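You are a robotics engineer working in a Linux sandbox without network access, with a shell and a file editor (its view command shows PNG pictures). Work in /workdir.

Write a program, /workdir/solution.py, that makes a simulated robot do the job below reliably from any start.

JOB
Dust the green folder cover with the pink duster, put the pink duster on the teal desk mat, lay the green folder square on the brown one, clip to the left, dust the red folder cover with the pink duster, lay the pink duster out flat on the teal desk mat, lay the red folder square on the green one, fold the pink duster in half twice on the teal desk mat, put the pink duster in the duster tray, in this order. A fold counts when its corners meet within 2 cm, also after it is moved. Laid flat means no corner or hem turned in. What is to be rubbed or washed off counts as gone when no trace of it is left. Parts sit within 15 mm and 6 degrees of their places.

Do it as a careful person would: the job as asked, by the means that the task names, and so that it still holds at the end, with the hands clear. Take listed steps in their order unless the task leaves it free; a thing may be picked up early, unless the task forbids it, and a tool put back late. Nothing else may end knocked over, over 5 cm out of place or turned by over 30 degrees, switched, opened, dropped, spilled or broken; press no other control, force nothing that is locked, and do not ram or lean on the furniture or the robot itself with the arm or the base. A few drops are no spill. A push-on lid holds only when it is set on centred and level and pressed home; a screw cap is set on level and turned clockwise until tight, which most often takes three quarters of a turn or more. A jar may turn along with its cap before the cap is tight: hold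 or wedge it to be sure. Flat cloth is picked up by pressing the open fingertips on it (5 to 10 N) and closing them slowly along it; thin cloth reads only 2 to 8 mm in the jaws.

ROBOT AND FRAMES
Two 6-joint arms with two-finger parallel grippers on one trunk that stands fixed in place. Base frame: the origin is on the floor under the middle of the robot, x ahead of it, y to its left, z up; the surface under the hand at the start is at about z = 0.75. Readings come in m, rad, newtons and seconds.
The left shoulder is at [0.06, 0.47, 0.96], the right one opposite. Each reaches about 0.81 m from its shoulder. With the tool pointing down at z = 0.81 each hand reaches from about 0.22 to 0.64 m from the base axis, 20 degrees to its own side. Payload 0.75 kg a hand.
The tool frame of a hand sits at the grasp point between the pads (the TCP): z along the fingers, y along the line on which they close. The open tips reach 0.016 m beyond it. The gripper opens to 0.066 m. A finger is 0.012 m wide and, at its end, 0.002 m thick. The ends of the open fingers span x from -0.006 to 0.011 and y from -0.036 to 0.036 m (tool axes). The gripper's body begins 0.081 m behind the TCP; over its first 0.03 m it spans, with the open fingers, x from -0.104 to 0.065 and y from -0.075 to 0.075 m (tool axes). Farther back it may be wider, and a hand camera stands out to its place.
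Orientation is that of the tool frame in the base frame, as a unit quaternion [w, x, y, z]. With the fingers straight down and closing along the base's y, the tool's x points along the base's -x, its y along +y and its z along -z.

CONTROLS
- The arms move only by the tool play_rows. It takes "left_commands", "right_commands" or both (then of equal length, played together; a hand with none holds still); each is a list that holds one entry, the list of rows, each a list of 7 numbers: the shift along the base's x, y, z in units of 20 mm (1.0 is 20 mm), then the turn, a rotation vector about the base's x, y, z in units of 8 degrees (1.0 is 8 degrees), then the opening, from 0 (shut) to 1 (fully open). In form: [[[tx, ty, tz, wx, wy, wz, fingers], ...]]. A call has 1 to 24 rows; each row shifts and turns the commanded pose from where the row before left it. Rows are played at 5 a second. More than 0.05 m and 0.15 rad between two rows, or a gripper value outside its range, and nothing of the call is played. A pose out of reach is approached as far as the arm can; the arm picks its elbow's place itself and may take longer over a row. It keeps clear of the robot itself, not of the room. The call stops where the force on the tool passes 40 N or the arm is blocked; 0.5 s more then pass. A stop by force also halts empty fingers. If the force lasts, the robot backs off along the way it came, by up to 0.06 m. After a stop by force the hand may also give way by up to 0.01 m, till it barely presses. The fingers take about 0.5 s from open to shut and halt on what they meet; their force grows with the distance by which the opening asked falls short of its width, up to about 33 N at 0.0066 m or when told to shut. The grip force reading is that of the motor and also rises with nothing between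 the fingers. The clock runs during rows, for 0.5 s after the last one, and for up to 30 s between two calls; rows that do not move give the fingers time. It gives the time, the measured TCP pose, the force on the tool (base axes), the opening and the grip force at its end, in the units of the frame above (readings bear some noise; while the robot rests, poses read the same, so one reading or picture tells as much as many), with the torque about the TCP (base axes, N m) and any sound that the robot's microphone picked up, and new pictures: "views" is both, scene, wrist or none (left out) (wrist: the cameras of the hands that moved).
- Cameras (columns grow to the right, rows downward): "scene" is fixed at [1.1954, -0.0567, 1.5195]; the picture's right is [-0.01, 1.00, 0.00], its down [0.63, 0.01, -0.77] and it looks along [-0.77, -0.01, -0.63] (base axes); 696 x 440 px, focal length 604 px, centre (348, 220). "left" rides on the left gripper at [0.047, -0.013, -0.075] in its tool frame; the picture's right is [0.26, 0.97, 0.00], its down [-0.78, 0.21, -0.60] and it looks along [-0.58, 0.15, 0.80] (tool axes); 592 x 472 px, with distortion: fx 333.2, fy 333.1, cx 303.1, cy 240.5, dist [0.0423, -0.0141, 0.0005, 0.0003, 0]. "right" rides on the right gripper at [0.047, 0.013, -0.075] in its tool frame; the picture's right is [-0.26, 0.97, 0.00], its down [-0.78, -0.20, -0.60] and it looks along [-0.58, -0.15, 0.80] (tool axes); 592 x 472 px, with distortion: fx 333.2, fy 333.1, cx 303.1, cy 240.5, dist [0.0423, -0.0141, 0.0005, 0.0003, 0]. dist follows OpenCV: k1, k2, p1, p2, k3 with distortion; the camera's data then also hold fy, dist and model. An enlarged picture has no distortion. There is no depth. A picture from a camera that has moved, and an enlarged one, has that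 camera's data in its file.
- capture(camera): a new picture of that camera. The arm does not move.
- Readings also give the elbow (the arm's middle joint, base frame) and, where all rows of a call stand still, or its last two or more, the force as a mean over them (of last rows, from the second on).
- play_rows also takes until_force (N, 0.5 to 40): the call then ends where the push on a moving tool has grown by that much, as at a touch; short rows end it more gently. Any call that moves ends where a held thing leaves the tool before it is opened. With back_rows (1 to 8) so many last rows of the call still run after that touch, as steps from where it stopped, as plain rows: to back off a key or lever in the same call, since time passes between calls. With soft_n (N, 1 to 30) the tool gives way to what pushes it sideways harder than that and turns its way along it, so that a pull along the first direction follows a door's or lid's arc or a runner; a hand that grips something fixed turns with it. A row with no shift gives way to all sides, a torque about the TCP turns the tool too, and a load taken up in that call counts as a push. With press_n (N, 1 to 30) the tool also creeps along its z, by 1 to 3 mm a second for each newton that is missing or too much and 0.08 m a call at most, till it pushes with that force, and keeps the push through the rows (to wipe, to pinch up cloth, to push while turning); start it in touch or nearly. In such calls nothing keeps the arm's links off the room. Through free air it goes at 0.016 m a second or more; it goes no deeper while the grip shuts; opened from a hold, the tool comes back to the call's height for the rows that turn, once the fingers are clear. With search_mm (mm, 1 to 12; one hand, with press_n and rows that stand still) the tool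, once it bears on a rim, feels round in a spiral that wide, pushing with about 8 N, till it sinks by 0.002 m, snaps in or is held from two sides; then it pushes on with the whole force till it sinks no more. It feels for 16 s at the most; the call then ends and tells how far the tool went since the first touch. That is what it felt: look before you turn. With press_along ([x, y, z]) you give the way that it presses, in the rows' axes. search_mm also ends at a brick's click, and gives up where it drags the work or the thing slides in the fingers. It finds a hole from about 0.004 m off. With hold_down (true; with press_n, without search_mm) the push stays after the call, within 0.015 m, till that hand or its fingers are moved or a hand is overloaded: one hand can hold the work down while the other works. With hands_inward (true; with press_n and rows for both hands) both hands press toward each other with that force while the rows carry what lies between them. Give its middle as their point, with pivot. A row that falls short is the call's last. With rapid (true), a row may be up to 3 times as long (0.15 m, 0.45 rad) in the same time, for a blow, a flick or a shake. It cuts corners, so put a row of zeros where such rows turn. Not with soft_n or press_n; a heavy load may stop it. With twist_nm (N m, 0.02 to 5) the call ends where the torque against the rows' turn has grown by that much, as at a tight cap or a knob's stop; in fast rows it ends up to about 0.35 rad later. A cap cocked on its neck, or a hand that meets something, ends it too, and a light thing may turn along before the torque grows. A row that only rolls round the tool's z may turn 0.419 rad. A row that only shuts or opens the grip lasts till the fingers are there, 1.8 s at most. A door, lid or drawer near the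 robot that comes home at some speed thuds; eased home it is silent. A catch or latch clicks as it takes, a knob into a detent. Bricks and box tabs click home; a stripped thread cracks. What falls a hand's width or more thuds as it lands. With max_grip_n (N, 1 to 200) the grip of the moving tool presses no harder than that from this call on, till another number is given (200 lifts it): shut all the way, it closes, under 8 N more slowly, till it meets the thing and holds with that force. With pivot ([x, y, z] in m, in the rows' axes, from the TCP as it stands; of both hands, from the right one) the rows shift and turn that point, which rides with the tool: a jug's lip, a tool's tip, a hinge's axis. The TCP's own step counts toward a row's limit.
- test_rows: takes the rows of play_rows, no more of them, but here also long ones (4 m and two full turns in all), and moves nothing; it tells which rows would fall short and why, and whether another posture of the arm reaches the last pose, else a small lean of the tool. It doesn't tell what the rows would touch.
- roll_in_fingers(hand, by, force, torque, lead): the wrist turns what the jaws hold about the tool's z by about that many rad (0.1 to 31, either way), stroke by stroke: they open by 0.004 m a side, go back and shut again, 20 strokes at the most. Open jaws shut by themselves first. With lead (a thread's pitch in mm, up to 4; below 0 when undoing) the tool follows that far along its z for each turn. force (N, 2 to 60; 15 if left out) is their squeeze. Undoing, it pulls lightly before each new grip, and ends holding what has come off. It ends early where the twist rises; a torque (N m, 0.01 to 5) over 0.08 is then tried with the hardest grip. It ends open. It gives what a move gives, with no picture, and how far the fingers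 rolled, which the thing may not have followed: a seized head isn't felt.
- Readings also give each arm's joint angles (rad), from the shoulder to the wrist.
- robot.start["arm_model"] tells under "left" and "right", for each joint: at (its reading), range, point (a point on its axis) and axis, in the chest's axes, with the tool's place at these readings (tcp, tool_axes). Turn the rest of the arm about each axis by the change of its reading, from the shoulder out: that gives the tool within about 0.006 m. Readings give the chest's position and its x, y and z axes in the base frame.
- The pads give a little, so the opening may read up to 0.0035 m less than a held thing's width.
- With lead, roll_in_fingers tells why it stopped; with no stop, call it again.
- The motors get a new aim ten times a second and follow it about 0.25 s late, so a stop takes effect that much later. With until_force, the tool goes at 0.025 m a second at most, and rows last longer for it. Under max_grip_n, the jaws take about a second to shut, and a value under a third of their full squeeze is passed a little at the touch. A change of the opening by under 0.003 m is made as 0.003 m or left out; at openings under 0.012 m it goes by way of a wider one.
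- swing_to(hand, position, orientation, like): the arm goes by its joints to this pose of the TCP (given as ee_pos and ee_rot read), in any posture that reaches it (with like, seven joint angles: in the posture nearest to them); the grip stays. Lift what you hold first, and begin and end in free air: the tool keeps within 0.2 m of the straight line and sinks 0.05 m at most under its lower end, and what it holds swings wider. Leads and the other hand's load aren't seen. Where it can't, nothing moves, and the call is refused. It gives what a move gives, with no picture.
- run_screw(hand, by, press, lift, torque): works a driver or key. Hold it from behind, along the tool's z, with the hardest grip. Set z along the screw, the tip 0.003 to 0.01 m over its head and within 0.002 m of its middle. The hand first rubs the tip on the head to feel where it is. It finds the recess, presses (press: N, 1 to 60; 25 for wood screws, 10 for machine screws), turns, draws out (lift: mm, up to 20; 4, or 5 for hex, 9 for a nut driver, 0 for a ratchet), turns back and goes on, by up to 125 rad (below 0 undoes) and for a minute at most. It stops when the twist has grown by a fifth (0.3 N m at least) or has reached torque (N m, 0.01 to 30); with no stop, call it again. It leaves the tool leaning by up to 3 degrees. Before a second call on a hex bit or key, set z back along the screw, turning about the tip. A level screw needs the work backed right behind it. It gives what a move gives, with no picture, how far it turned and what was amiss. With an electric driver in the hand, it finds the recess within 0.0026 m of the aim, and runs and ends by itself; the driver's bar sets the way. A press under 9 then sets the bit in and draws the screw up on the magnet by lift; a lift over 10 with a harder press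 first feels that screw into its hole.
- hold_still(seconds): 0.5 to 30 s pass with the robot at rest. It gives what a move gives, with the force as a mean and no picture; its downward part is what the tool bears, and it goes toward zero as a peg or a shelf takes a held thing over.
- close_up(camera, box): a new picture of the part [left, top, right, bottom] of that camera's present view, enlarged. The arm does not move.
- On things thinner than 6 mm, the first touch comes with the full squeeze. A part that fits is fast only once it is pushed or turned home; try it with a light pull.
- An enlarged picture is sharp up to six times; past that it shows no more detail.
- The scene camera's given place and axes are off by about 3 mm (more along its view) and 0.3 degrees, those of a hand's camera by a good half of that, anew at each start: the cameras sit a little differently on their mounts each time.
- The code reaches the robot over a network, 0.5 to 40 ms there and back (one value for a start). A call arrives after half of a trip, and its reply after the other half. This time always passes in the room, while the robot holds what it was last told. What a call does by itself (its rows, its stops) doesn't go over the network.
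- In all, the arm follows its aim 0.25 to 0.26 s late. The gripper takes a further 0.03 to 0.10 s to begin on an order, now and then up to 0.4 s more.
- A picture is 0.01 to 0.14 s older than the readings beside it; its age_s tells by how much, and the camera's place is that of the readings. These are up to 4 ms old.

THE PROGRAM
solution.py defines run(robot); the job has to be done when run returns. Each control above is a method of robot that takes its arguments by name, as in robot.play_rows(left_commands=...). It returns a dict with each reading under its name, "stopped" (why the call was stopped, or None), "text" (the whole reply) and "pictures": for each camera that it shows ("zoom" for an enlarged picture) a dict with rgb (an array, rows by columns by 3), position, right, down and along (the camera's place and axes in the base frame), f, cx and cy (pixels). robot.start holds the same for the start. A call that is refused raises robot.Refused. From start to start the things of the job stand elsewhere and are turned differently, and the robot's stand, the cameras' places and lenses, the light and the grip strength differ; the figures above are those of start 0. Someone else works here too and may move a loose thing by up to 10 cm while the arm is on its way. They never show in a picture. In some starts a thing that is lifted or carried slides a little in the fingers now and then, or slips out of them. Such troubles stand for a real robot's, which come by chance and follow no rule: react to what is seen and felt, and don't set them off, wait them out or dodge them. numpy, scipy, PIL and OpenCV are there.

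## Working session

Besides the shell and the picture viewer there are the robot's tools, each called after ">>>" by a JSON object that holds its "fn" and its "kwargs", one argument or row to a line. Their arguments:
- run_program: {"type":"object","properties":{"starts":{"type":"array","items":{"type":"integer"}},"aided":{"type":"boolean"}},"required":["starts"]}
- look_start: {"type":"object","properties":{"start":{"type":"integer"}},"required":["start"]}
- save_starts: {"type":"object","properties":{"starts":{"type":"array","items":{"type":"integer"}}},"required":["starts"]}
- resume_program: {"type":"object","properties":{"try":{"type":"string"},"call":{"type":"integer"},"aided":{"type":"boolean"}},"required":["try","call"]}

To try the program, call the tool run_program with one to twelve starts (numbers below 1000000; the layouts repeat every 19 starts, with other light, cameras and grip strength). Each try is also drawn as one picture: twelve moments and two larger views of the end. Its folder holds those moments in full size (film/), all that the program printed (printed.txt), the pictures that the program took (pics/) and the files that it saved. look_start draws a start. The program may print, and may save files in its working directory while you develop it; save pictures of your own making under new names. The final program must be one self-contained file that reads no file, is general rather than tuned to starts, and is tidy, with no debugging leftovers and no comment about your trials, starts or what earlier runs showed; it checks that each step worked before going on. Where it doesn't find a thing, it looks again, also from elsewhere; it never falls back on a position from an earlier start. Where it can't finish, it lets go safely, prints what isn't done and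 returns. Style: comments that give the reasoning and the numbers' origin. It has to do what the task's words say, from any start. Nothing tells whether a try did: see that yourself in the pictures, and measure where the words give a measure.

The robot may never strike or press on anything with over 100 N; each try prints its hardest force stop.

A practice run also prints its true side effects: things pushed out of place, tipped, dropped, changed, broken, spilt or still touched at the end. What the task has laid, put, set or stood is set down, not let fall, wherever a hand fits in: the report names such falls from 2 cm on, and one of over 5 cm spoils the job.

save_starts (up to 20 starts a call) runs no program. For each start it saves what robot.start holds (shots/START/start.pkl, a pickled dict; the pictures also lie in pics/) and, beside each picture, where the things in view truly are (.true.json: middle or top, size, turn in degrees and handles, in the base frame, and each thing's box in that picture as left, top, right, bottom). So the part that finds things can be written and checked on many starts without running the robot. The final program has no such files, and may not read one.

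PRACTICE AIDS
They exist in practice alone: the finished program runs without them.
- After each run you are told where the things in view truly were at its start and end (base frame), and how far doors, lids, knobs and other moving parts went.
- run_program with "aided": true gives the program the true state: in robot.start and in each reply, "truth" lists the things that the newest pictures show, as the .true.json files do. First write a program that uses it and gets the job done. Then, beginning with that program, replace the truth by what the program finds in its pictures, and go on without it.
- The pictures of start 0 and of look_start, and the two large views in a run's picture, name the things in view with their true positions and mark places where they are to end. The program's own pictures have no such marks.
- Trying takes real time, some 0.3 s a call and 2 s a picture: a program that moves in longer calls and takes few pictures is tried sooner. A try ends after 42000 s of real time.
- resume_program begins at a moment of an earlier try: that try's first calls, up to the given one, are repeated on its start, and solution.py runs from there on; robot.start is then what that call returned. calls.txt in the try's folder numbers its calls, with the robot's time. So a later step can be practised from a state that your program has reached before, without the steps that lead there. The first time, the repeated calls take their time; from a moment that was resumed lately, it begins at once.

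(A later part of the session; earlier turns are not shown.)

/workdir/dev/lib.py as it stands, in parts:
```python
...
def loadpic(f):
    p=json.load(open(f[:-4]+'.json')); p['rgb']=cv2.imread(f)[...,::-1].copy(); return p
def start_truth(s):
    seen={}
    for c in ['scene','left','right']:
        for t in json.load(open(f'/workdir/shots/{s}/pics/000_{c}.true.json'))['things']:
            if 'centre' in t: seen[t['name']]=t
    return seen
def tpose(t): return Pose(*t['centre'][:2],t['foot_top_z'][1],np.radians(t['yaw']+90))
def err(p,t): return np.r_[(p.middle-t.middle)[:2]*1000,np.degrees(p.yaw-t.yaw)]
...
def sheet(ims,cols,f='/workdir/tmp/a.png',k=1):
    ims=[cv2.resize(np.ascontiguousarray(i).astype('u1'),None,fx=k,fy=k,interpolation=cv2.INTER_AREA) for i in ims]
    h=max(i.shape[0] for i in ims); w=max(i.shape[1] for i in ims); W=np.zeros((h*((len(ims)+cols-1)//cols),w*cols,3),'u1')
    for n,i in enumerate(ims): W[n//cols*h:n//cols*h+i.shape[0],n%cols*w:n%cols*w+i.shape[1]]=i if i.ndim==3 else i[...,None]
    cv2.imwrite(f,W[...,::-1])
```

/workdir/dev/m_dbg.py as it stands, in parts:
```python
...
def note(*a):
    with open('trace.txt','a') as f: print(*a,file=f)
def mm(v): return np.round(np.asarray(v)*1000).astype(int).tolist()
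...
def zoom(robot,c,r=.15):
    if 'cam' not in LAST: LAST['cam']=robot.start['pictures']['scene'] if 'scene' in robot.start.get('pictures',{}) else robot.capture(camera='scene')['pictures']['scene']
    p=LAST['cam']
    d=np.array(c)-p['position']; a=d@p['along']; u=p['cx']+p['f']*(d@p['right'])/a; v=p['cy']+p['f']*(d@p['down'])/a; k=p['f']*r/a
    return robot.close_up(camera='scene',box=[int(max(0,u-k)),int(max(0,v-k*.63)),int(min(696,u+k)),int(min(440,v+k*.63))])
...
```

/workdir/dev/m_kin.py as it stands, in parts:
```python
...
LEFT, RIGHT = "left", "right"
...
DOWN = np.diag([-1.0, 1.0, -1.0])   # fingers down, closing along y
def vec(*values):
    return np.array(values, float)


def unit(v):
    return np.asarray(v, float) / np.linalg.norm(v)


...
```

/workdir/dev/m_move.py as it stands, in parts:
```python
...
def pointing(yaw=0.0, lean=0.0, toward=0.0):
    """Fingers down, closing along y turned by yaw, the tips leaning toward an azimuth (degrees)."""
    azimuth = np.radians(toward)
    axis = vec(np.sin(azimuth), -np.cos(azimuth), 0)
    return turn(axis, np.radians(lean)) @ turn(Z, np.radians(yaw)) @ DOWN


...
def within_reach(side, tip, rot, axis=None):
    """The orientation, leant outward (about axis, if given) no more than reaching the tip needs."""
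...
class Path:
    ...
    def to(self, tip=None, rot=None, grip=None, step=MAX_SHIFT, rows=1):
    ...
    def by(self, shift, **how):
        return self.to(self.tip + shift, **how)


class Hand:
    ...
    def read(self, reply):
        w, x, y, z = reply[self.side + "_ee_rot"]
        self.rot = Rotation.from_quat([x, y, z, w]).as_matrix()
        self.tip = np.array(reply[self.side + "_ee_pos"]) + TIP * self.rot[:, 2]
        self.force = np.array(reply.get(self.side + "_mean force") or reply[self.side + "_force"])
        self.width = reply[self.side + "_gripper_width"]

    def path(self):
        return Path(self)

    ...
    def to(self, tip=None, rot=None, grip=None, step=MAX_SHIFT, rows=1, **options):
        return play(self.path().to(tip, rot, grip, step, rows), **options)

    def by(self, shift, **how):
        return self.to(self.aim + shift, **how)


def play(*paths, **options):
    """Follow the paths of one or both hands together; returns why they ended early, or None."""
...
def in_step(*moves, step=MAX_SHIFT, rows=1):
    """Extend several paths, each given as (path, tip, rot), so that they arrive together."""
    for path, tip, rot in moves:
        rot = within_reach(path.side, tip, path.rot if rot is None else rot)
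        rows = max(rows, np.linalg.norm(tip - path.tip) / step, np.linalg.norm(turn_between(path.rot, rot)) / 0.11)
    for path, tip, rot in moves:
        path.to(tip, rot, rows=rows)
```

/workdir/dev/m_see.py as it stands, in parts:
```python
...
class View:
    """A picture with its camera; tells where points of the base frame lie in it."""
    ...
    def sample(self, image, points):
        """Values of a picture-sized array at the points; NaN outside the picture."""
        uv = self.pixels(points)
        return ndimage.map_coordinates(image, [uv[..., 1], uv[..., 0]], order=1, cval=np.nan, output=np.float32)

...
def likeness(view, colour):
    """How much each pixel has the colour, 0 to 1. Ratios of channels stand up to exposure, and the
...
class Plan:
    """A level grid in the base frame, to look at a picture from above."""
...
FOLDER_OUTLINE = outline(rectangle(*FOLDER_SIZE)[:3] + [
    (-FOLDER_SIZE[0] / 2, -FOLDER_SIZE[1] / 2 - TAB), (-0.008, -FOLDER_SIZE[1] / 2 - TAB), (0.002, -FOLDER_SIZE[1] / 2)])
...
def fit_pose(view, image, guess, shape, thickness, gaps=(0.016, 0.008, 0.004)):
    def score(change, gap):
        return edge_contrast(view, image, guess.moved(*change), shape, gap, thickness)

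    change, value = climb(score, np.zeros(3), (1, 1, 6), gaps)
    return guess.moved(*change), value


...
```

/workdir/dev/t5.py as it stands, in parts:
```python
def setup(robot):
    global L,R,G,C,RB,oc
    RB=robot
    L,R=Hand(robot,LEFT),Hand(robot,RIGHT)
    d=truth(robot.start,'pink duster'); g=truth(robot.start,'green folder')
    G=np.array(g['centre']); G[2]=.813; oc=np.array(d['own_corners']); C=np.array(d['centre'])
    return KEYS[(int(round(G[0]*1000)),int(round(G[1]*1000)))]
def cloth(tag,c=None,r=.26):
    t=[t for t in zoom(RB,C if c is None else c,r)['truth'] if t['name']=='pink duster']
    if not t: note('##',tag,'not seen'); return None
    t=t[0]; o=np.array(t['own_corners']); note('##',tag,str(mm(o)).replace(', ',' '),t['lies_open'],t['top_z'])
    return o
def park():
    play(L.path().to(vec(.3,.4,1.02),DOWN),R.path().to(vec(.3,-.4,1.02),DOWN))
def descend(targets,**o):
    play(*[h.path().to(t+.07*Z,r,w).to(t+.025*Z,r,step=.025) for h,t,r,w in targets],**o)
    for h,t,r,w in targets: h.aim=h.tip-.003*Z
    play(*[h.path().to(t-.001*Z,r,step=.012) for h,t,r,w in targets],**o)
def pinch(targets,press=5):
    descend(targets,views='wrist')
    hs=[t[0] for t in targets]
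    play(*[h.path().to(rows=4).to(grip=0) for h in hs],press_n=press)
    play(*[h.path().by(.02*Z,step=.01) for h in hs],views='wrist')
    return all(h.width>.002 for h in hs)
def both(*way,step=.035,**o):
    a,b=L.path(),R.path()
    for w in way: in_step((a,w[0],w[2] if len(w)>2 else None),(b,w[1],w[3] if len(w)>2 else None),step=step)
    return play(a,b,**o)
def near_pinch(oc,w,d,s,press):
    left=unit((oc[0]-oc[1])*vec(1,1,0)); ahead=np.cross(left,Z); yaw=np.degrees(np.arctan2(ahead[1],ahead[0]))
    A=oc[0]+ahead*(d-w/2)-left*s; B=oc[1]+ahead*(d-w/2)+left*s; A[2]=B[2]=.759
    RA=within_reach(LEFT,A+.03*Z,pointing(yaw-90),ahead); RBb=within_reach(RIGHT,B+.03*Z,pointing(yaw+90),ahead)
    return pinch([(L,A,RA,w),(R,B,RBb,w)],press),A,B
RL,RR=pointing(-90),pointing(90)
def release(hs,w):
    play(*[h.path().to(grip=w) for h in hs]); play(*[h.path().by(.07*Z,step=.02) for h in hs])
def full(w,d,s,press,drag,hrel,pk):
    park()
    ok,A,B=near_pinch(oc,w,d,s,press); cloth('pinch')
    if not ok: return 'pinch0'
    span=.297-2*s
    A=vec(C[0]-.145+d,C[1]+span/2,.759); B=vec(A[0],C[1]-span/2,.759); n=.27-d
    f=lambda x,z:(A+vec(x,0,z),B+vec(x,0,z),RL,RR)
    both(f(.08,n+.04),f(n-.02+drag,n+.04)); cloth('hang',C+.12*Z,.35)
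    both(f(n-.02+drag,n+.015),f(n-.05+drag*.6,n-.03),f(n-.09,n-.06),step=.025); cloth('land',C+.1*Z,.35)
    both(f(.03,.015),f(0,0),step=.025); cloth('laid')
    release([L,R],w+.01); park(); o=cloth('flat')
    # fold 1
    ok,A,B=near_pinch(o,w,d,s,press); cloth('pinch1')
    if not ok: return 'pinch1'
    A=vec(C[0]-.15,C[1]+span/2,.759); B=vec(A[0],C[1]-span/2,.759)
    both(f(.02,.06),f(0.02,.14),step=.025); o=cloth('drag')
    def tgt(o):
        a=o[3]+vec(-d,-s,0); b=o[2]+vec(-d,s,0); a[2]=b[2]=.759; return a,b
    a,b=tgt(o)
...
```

View /workdir/tmp/a.png

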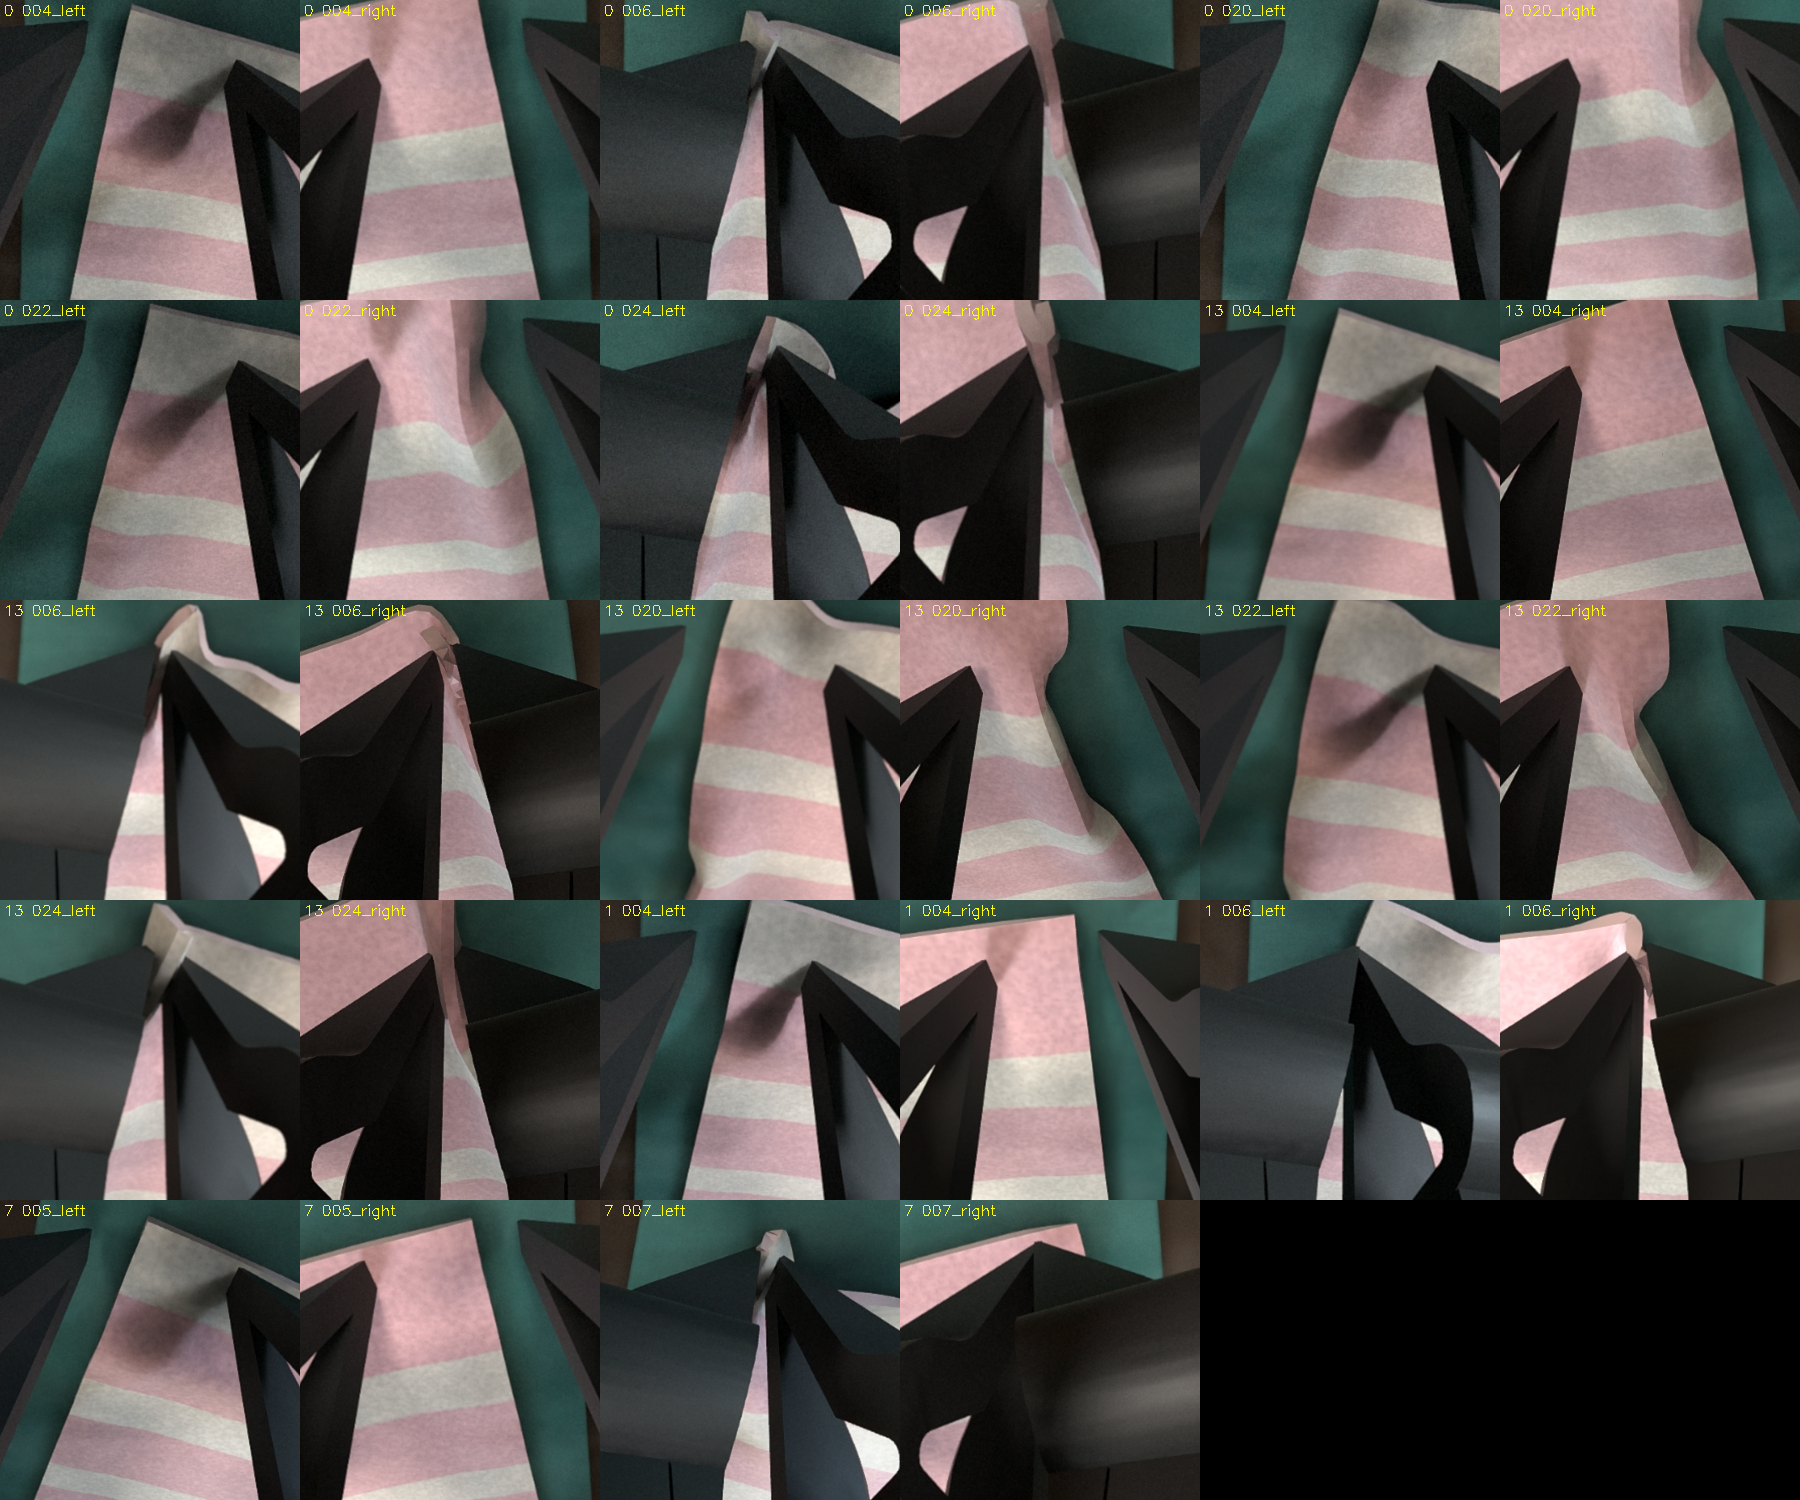

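```bash
cd /workdir; python - <<'EOF'
import cv2,glob,numpy as np
ims=[]
for s,sel in [(2,[2,3,4]),(6,[2,3,4]),(10,[2,3,4]),(13,[2,3,4]),(15,[0,1,2,3])]:
    fs=sorted(glob.glob(f'runs/007_start{s}/pics/*zoom.png'))
    for i in sel:
        f=fs[i]; im=cv2.resize(cv2.imread(f),(440,278),interpolation=cv2.INTER_AREA); cv2.putText(im,f'{s} '+f.split('/')[-1][:-4],(3,15),0,.5,(0,255,255)); ims.append(im)
cv2.imwrite('tmp/a.png',np.vstack([np.hstack(ims[i:i+4]) for i in range(0,len(ims),4)]))
EOF
grep -E ' l \[|##' runs/007_start15/trace.txt | sed -n '4,32p' | cut -c1-120
```

```text
pinch:416 t=10.6 l [373 -19 757] e=[2 1 -1] ln=1 F=[-5 9 7] w=4.2 g=33 
pinch:417 t=11.5 l [370 -16 757] e=[-1 4 -21] ln=2 F=[4 -4 -2] w=4.2 g=33 
both:422 t=13.7 l [419 -25 1016] e=[-2 -5 -23] ln=22 F=[-3 4 -4] w=4.0 g=33 
both:422 t=17.1 l [585 288 838] e=[-2 -3 -5] ln=2 F=[-1 1 4] w=4.0 g=33 
both:422 t=18.0 l [588 289 822] e=[1 -3 8] ln=1 F=[3 -1 16] w=4.0 g=34 
both:422 t=20.4 l [302 276 822] e=[15 -5 8] ln=2 F=[9 -1 14] w=4.0 g=32 
both:422 t=21.7 l [303 145 822] e=[11 5 8] ln=1 F=[-4 12 19] w=4.0 g=33 
both:422 t=24.0 l [583 133 820] e=[-8 -18 7] ln=9 F=[-13 4 11] w=4.0 g=33 
both:422 t=25.4 l [586 264 820] e=[-1 -27 6] ln=2 F=[9 -9 10] w=4.0 g=33 
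both:422 t=26.3 l [598 237 820] e=[9 16 6] ln=1 F=[-10 9 10] w=4.0 g=33 
both:422 t=28.6 l [304 207 820] e=[14 -3 6] ln=1 F=[8 -3 10] w=4.0 g=33 
## [0.439, 0.225, 0.806]
both:422 t=32.0 l [372 -51 1046] e=[1 0 -13] ln=25 F=[-7 14 -6] w=4.0 g=33 
both:422 t=35.8 l [604 314 838] e=[-2 -3 -5] ln=2 F=[-2 0 2] w=4.0 g=33 
both:422 t=36.7 l [607 313 820] e=[1 -4 6] ln=1 F=[1 0 13] w=3.8 g=33 
both:422 t=39.2 l [275 302 817] e=[8 -3 3] ln=1 F=[7 -2 8] w=4.0 g=33 
both:422 t=41.0 l [277 115 816] e=[4 5 2] ln=1 F=[-3 11 14] w=4.0 g=32 
both:422 t=43.5 l [604 106 817] e=[-8 -16 3] ln=18 F=[-12 6 9] w=4.0 g=33 
both:422 t=45.3 l [605 314 805] e=[-1 -3 -9] ln=2 F=[0 0 5] w=3.8 g=33 
both:422 t=47.8 l [278 303 818] e=[12 -2 4] ln=1 F=[8 2 12] w=3.8 g=33 
both:422 t=49.5 l [270 113 809] e=[-3 3 -5] ln=1 F=[-4 6 1] w=3.8 g=33 heard: thud thud thud thud
both:422 t=52.1 l [607 122 803] e=[-6 0 -12] ln=16 F=[-15 8 0] w=3.8 g=33 
both:422 t=53.8 l [599 314 792] e=[-7 -3 -22] ln=3 F=[4 -1 -4] w=3.8 g=33 
## [0.519, 0.838, 0.007]
both:422 t=58.0 l [370 -54 1047] e=[-1 -4 -12] ln=25 F=[-8 15 -7] w=3.8 g=33 
both:422 t=61.4 l [603 269 835] e=[-4 -3 -8] ln=2 F=[-13 5 1] w=3.7 g=33 
both:422 t=62.4 l [606 269 812] e=[-2 -3 -5] ln=1 F=[2 -1 2] w=3.7 g=33 
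both:422 t=64.9 l [268 258 813] e=[1 -2 -4] ln=2 F=[6 -4 -3] w=3.7 g=33 
both:422 t=65.8 l [267 211 814] e=[-2 1 -3] ln=1 F=[-4 5 2] w=3.7 g=33 
```

View /workdir/tmp/a.png

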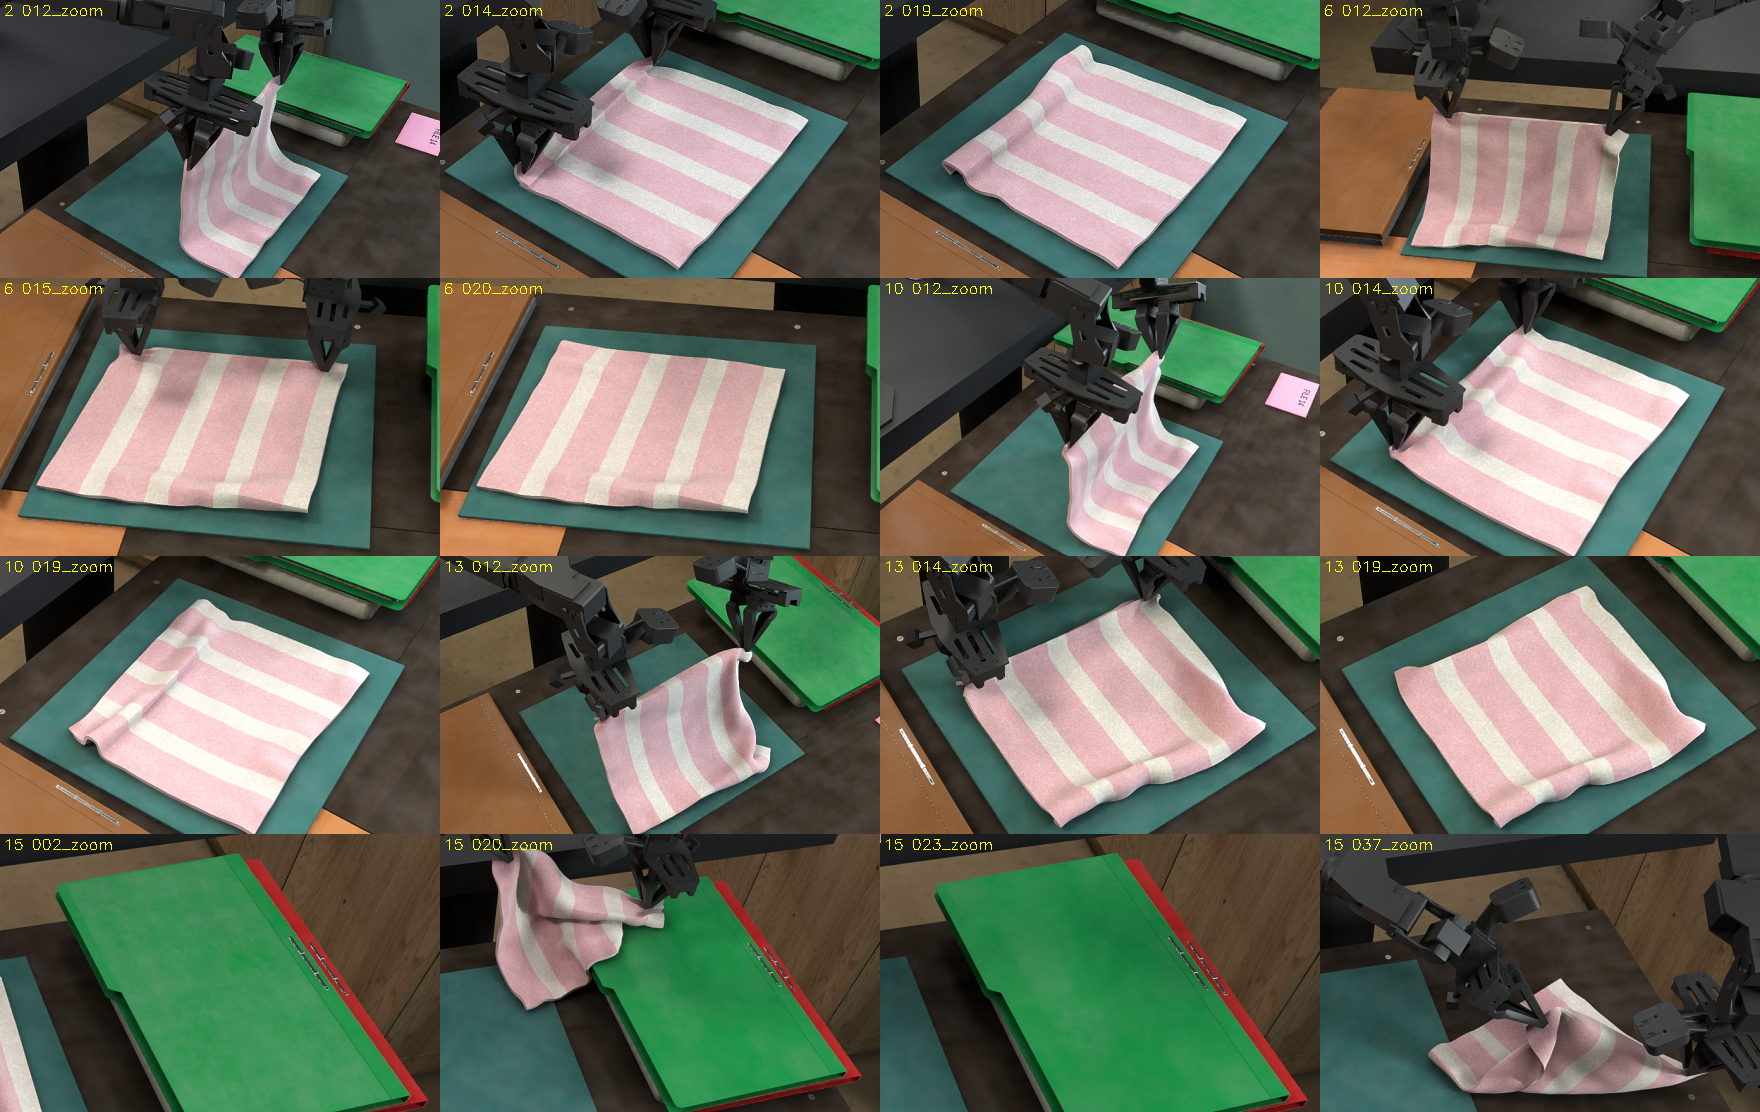

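```bash
cd /workdir
python - <<'EOF'
exec(open('dev/lib.py').read())
out=[]
for run,s,a,b in [('007_start15',15,'002','023'),('006_start0',0,None,'036')]:
    t=tpose(start_truth(s)['green folder']); ims=[]
    for n in (a,b):
        v=View(loadpic(f'runs/{run}/pics/{n}_zoom.png' if n else f'runs/{run}/pics/000_scene.png'))
        p,_=fit_pose(v,likeness(v,'green'),t,FOLDER_OUTLINE,.014); print(err(p,t))
        pl=Plan(p,-.2,.2,-.14,.13,.0007)
        im=np.stack([v.sample(v.rgb[...,c],pl.points) for c in range(3)],-1); ims.append(np.nan_to_num(im))
    r=[cv2.GaussianBlur(i,(0,0),2) for i in ims]; r=[i[...,0]/(i[...,1]+1) for i in r]
    cm=lambda x,lo,hi:cv2.applyColorMap(np.clip((x-lo)/(hi-lo)*255,0,255).astype('u1'),cv2.COLORMAP_TURBO)[...,::-1]
    out+= [ims[0],cm(r[0],.15,.6),cm(r[1],.15,.6),cm(r[0]-r[1],-.05,.3)]
sheet(out,4)
EOF
```

```text
[ 8.8 -7.2  0.6]
[ 8.6 -7.7  0.8]
[6.5 0.8 0.8]
[8.  0.7 0.8]
```

View /workdir/tmp/a.png

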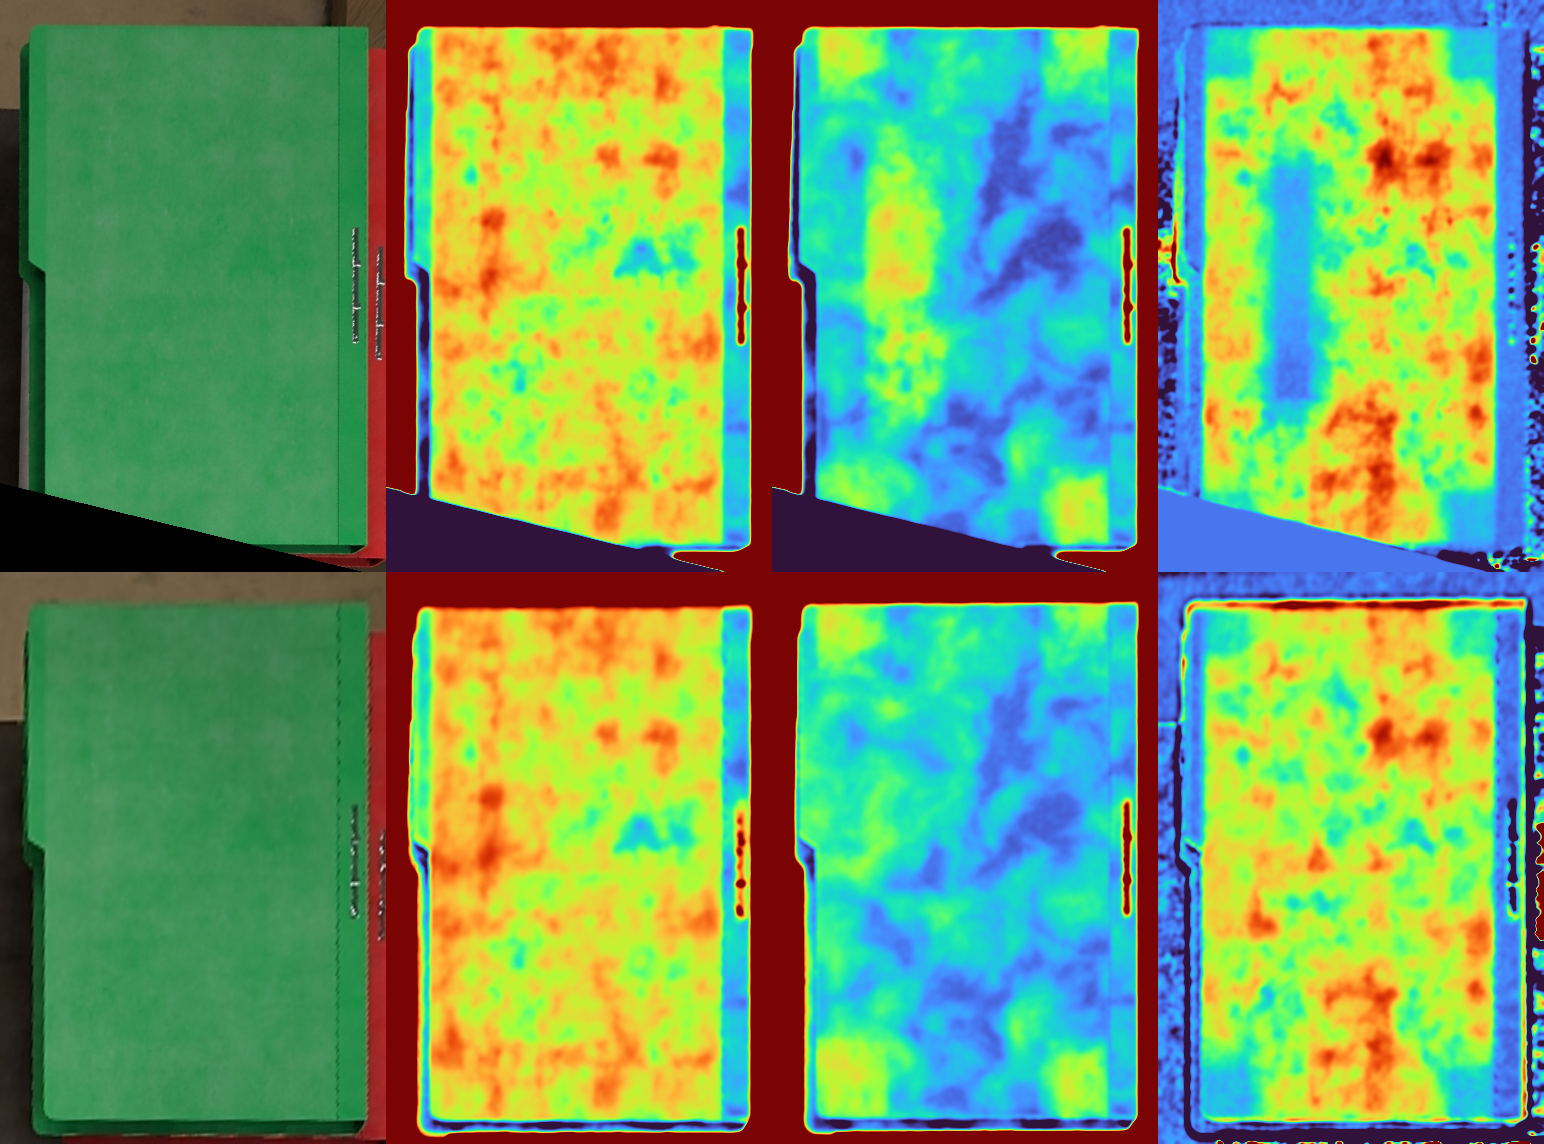

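```bash
cd /workdir
python - <<'EOF'
src=open('dev/t5.py').read()
head=src[:src.index('def descend')]
open('dev/t6.py','w').write(head+'''
def descend(targets,**o):
    play(*[h.path().to(t+.07*Z,r,w).to(t+.025*Z,r,step=.025) for h,t,r,w in targets])
    for h,t,r,w in targets: h.aim=h.tip-.003*Z
    play(*[h.path().to(t-.001*Z,r,step=.012) for h,t,r,w in targets],**o)
def pinch(make,press,least=.002,slow=False):
    todo=None
    for k in range(3):
        targets=[t for t in make() if todo is None or t[0] in todo]
        descend(targets,views='wrist')
        hs=[t[0] for t in targets]
        play(*[h.path().to(rows=4).to(grip=0,rows=3 if slow else 1) for h in hs],press_n=press+2*k,views='wrist')
        play(*[h.path().by(.015*Z,step=.01) for h in hs])
        todo=[h for h in hs if h.width<least]
        note('## widths',[round(h.width*1000,1) for h in hs])
        if not todo: return True
        play(*[h.path().to(grip=.04).by(.06*Z) for h in todo])
    return False
def lay(ends,back,n,drag,shift=np.zeros(3),tag=''):
    way=[(n+drag+.015,n+.025,1),(n+.015,n,.8),(.46*n+.015,.69*n,.4),(.18*n+.012,.37*n,.1),(.04*n+.008,.145*n,0),(0,0,0)]
    def go(pts,step):
        ps=[h.path() for h,_,_ in ends]
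        for b,z,k in pts: in_step(*[(p,e+back*b+z*Z+shift*k,r) for p,(h,e,r) in zip(ps,ends)],step=step)
        return play(*ps)
    go([(way[0][0],n+.045,1)],.04); cloth('hang'+tag,ends[0][1]*.5+ends[-1][1]*.5+back*n+.08*Z,.3)
    go(way,.025); return cloth('laid'+tag)
def release(hs,w,**o):
    play(*[h.path().to(rows=2 if o else 1).to(grip=w) for h in hs],**o); play(*[h.path().by(.08*Z,step=.02) for h in hs])
RL,RR=pointing(-90),pointing(90)
def side_targets(a,b,s,w,off):
    left=unit((a-b)*vec(1,1,0)); ahead=np.cross(left,Z); yaw=np.degrees(np.arctan2(ahead[1],ahead[0]))
    A=a+ahead*off-left*s; B=b+ahead*off+left*s; A[2]=B[2]=.759
    return [(L,A,within_reach(LEFT,A+.03*Z,pointing(yaw-90),ahead),w),(R,B,within_reach(RIGHT,B+.03*Z,pointing(yaw+90),ahead),w)]
def full(w0,w1,p1,w2,p2,slow,x2):
    park(); s=.018
    def near():
        o=cloth('look'); return side_targets(o[0],o[1],s,w0,w0/2+.008)
    if not pinch(near,6,slow=slow): return 'pinch0'
    span=.297-2*s; n=.27-w0-.008
    A=vec(C[0]-.145+.27-n,C[1]+.01+span/2,.761); B=A-span*Y
    play(L.path().by(vec(.06,0,.12)),R.path().by(vec(.06,0,.12)))
    lay([(L,A,RL),(R,B,RR)],X,n,.04,.025*Y,'0')
    release([L,R],w0+.012,press_n=3); park(); cloth('flat')
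    def mid():
        o=cloth('look'); return side_targets((o[0]+o[3])/2,(o[1]+o[2])/2,s,w1,0)
    if not pinch(mid,p1,slow=slow): return 'pinch1'
    n=.135-w1/2
    play(L.path().by(vec(0,0,n+.05),step=.025),R.path().by(vec(0,0,n+.05),step=.025)); cloth('lift1',C+.08*Z)
    A=vec(C[0]-.11,C[1]+.01+span/2,.768); B=A-span*Y
    lay([(L,A,RL),(R,B,RR)],X,n,.04,tag='1')
    release([L,R],.03); park(); o=cloth('fold1')
    note('## gaps1',mm(o[0]-o[3]),mm(o[1]-o[2]))
    def mid2():
        o=cloth('look'); P=o.mean(0)-x2*X; P[2]=.765
        return [(R,P,within_reach(RIGHT,P+.03*Z,DOWN,Y),w2)]
    ok=pinch(mid2,p2,.005,slow); cloth('pinch2')
    n=.149-w2/2
    play(R.path().by(vec(0,0,n+.06),step=.025)); cloth('lift2',C+.08*Z)
    A=vec(C[0]-.05,C[1]+.11,.775)
    lay([(R,A,DOWN)],-Y,n,.05,tag='2')
    release([R],.035); park(); o=cloth('fold2')
    gap=lambda o:max(np.linalg.norm(a-b) for a in o for b in o)
    note('## gaps2',mm(o-o.mean(0)),mm(gap(o))); g2=gap(o)
    if g2>.07: return mm([g2])
    def spine():
        o=cloth('look'); P=o.mean(0)+vec(-.062,.14-.012,0); P[2]=.766
        return [(L,P,within_reach(LEFT,P+.03*Z,pointing(0,18,-90),X),.06)]
    if not pinch(spine,4,.005): return 'pinch3'
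    cloth('pinch3'); n=.125
    play(L.path().by(vec(0,-.03,.1),step=.025).by(vec(0,0,.15),step=.03)); cloth('lift3',C+.1*Z,.3)
    lay([(L,G+vec(0,.06,.02),pointing(0,18,-90))],-Y,n,.02,tag='3')
    release([L],.05); park(); o=cloth('end',G,.2)
    note('## gaps3',mm(o-o.mean(0)),mm(gap(o)))
    return mm([g2,gap(o)])
def run(robot):
    s=setup(robot)
    V={0:(.04,.04,6,.055,8,False,.06),
       2:(.03,.03,6,.066,12,False,.06),
       4:(.04,.025,8,.04,8,True,.06),
       6:(.035,.05,6,.055,5,True,.06),
       10:(.04,.035,6,.055,10,False,.075),
       13:(.035,.035,8,.045,14,True,.045)}
    print(full(*V[s]))
''')
EOF
cat dev/m_kin.py dev/m_move.py dev/m_see.py dev/m_dbg.py dev/t6.py > solution.py; python -c "import solution"
```

```text
(no output)
```

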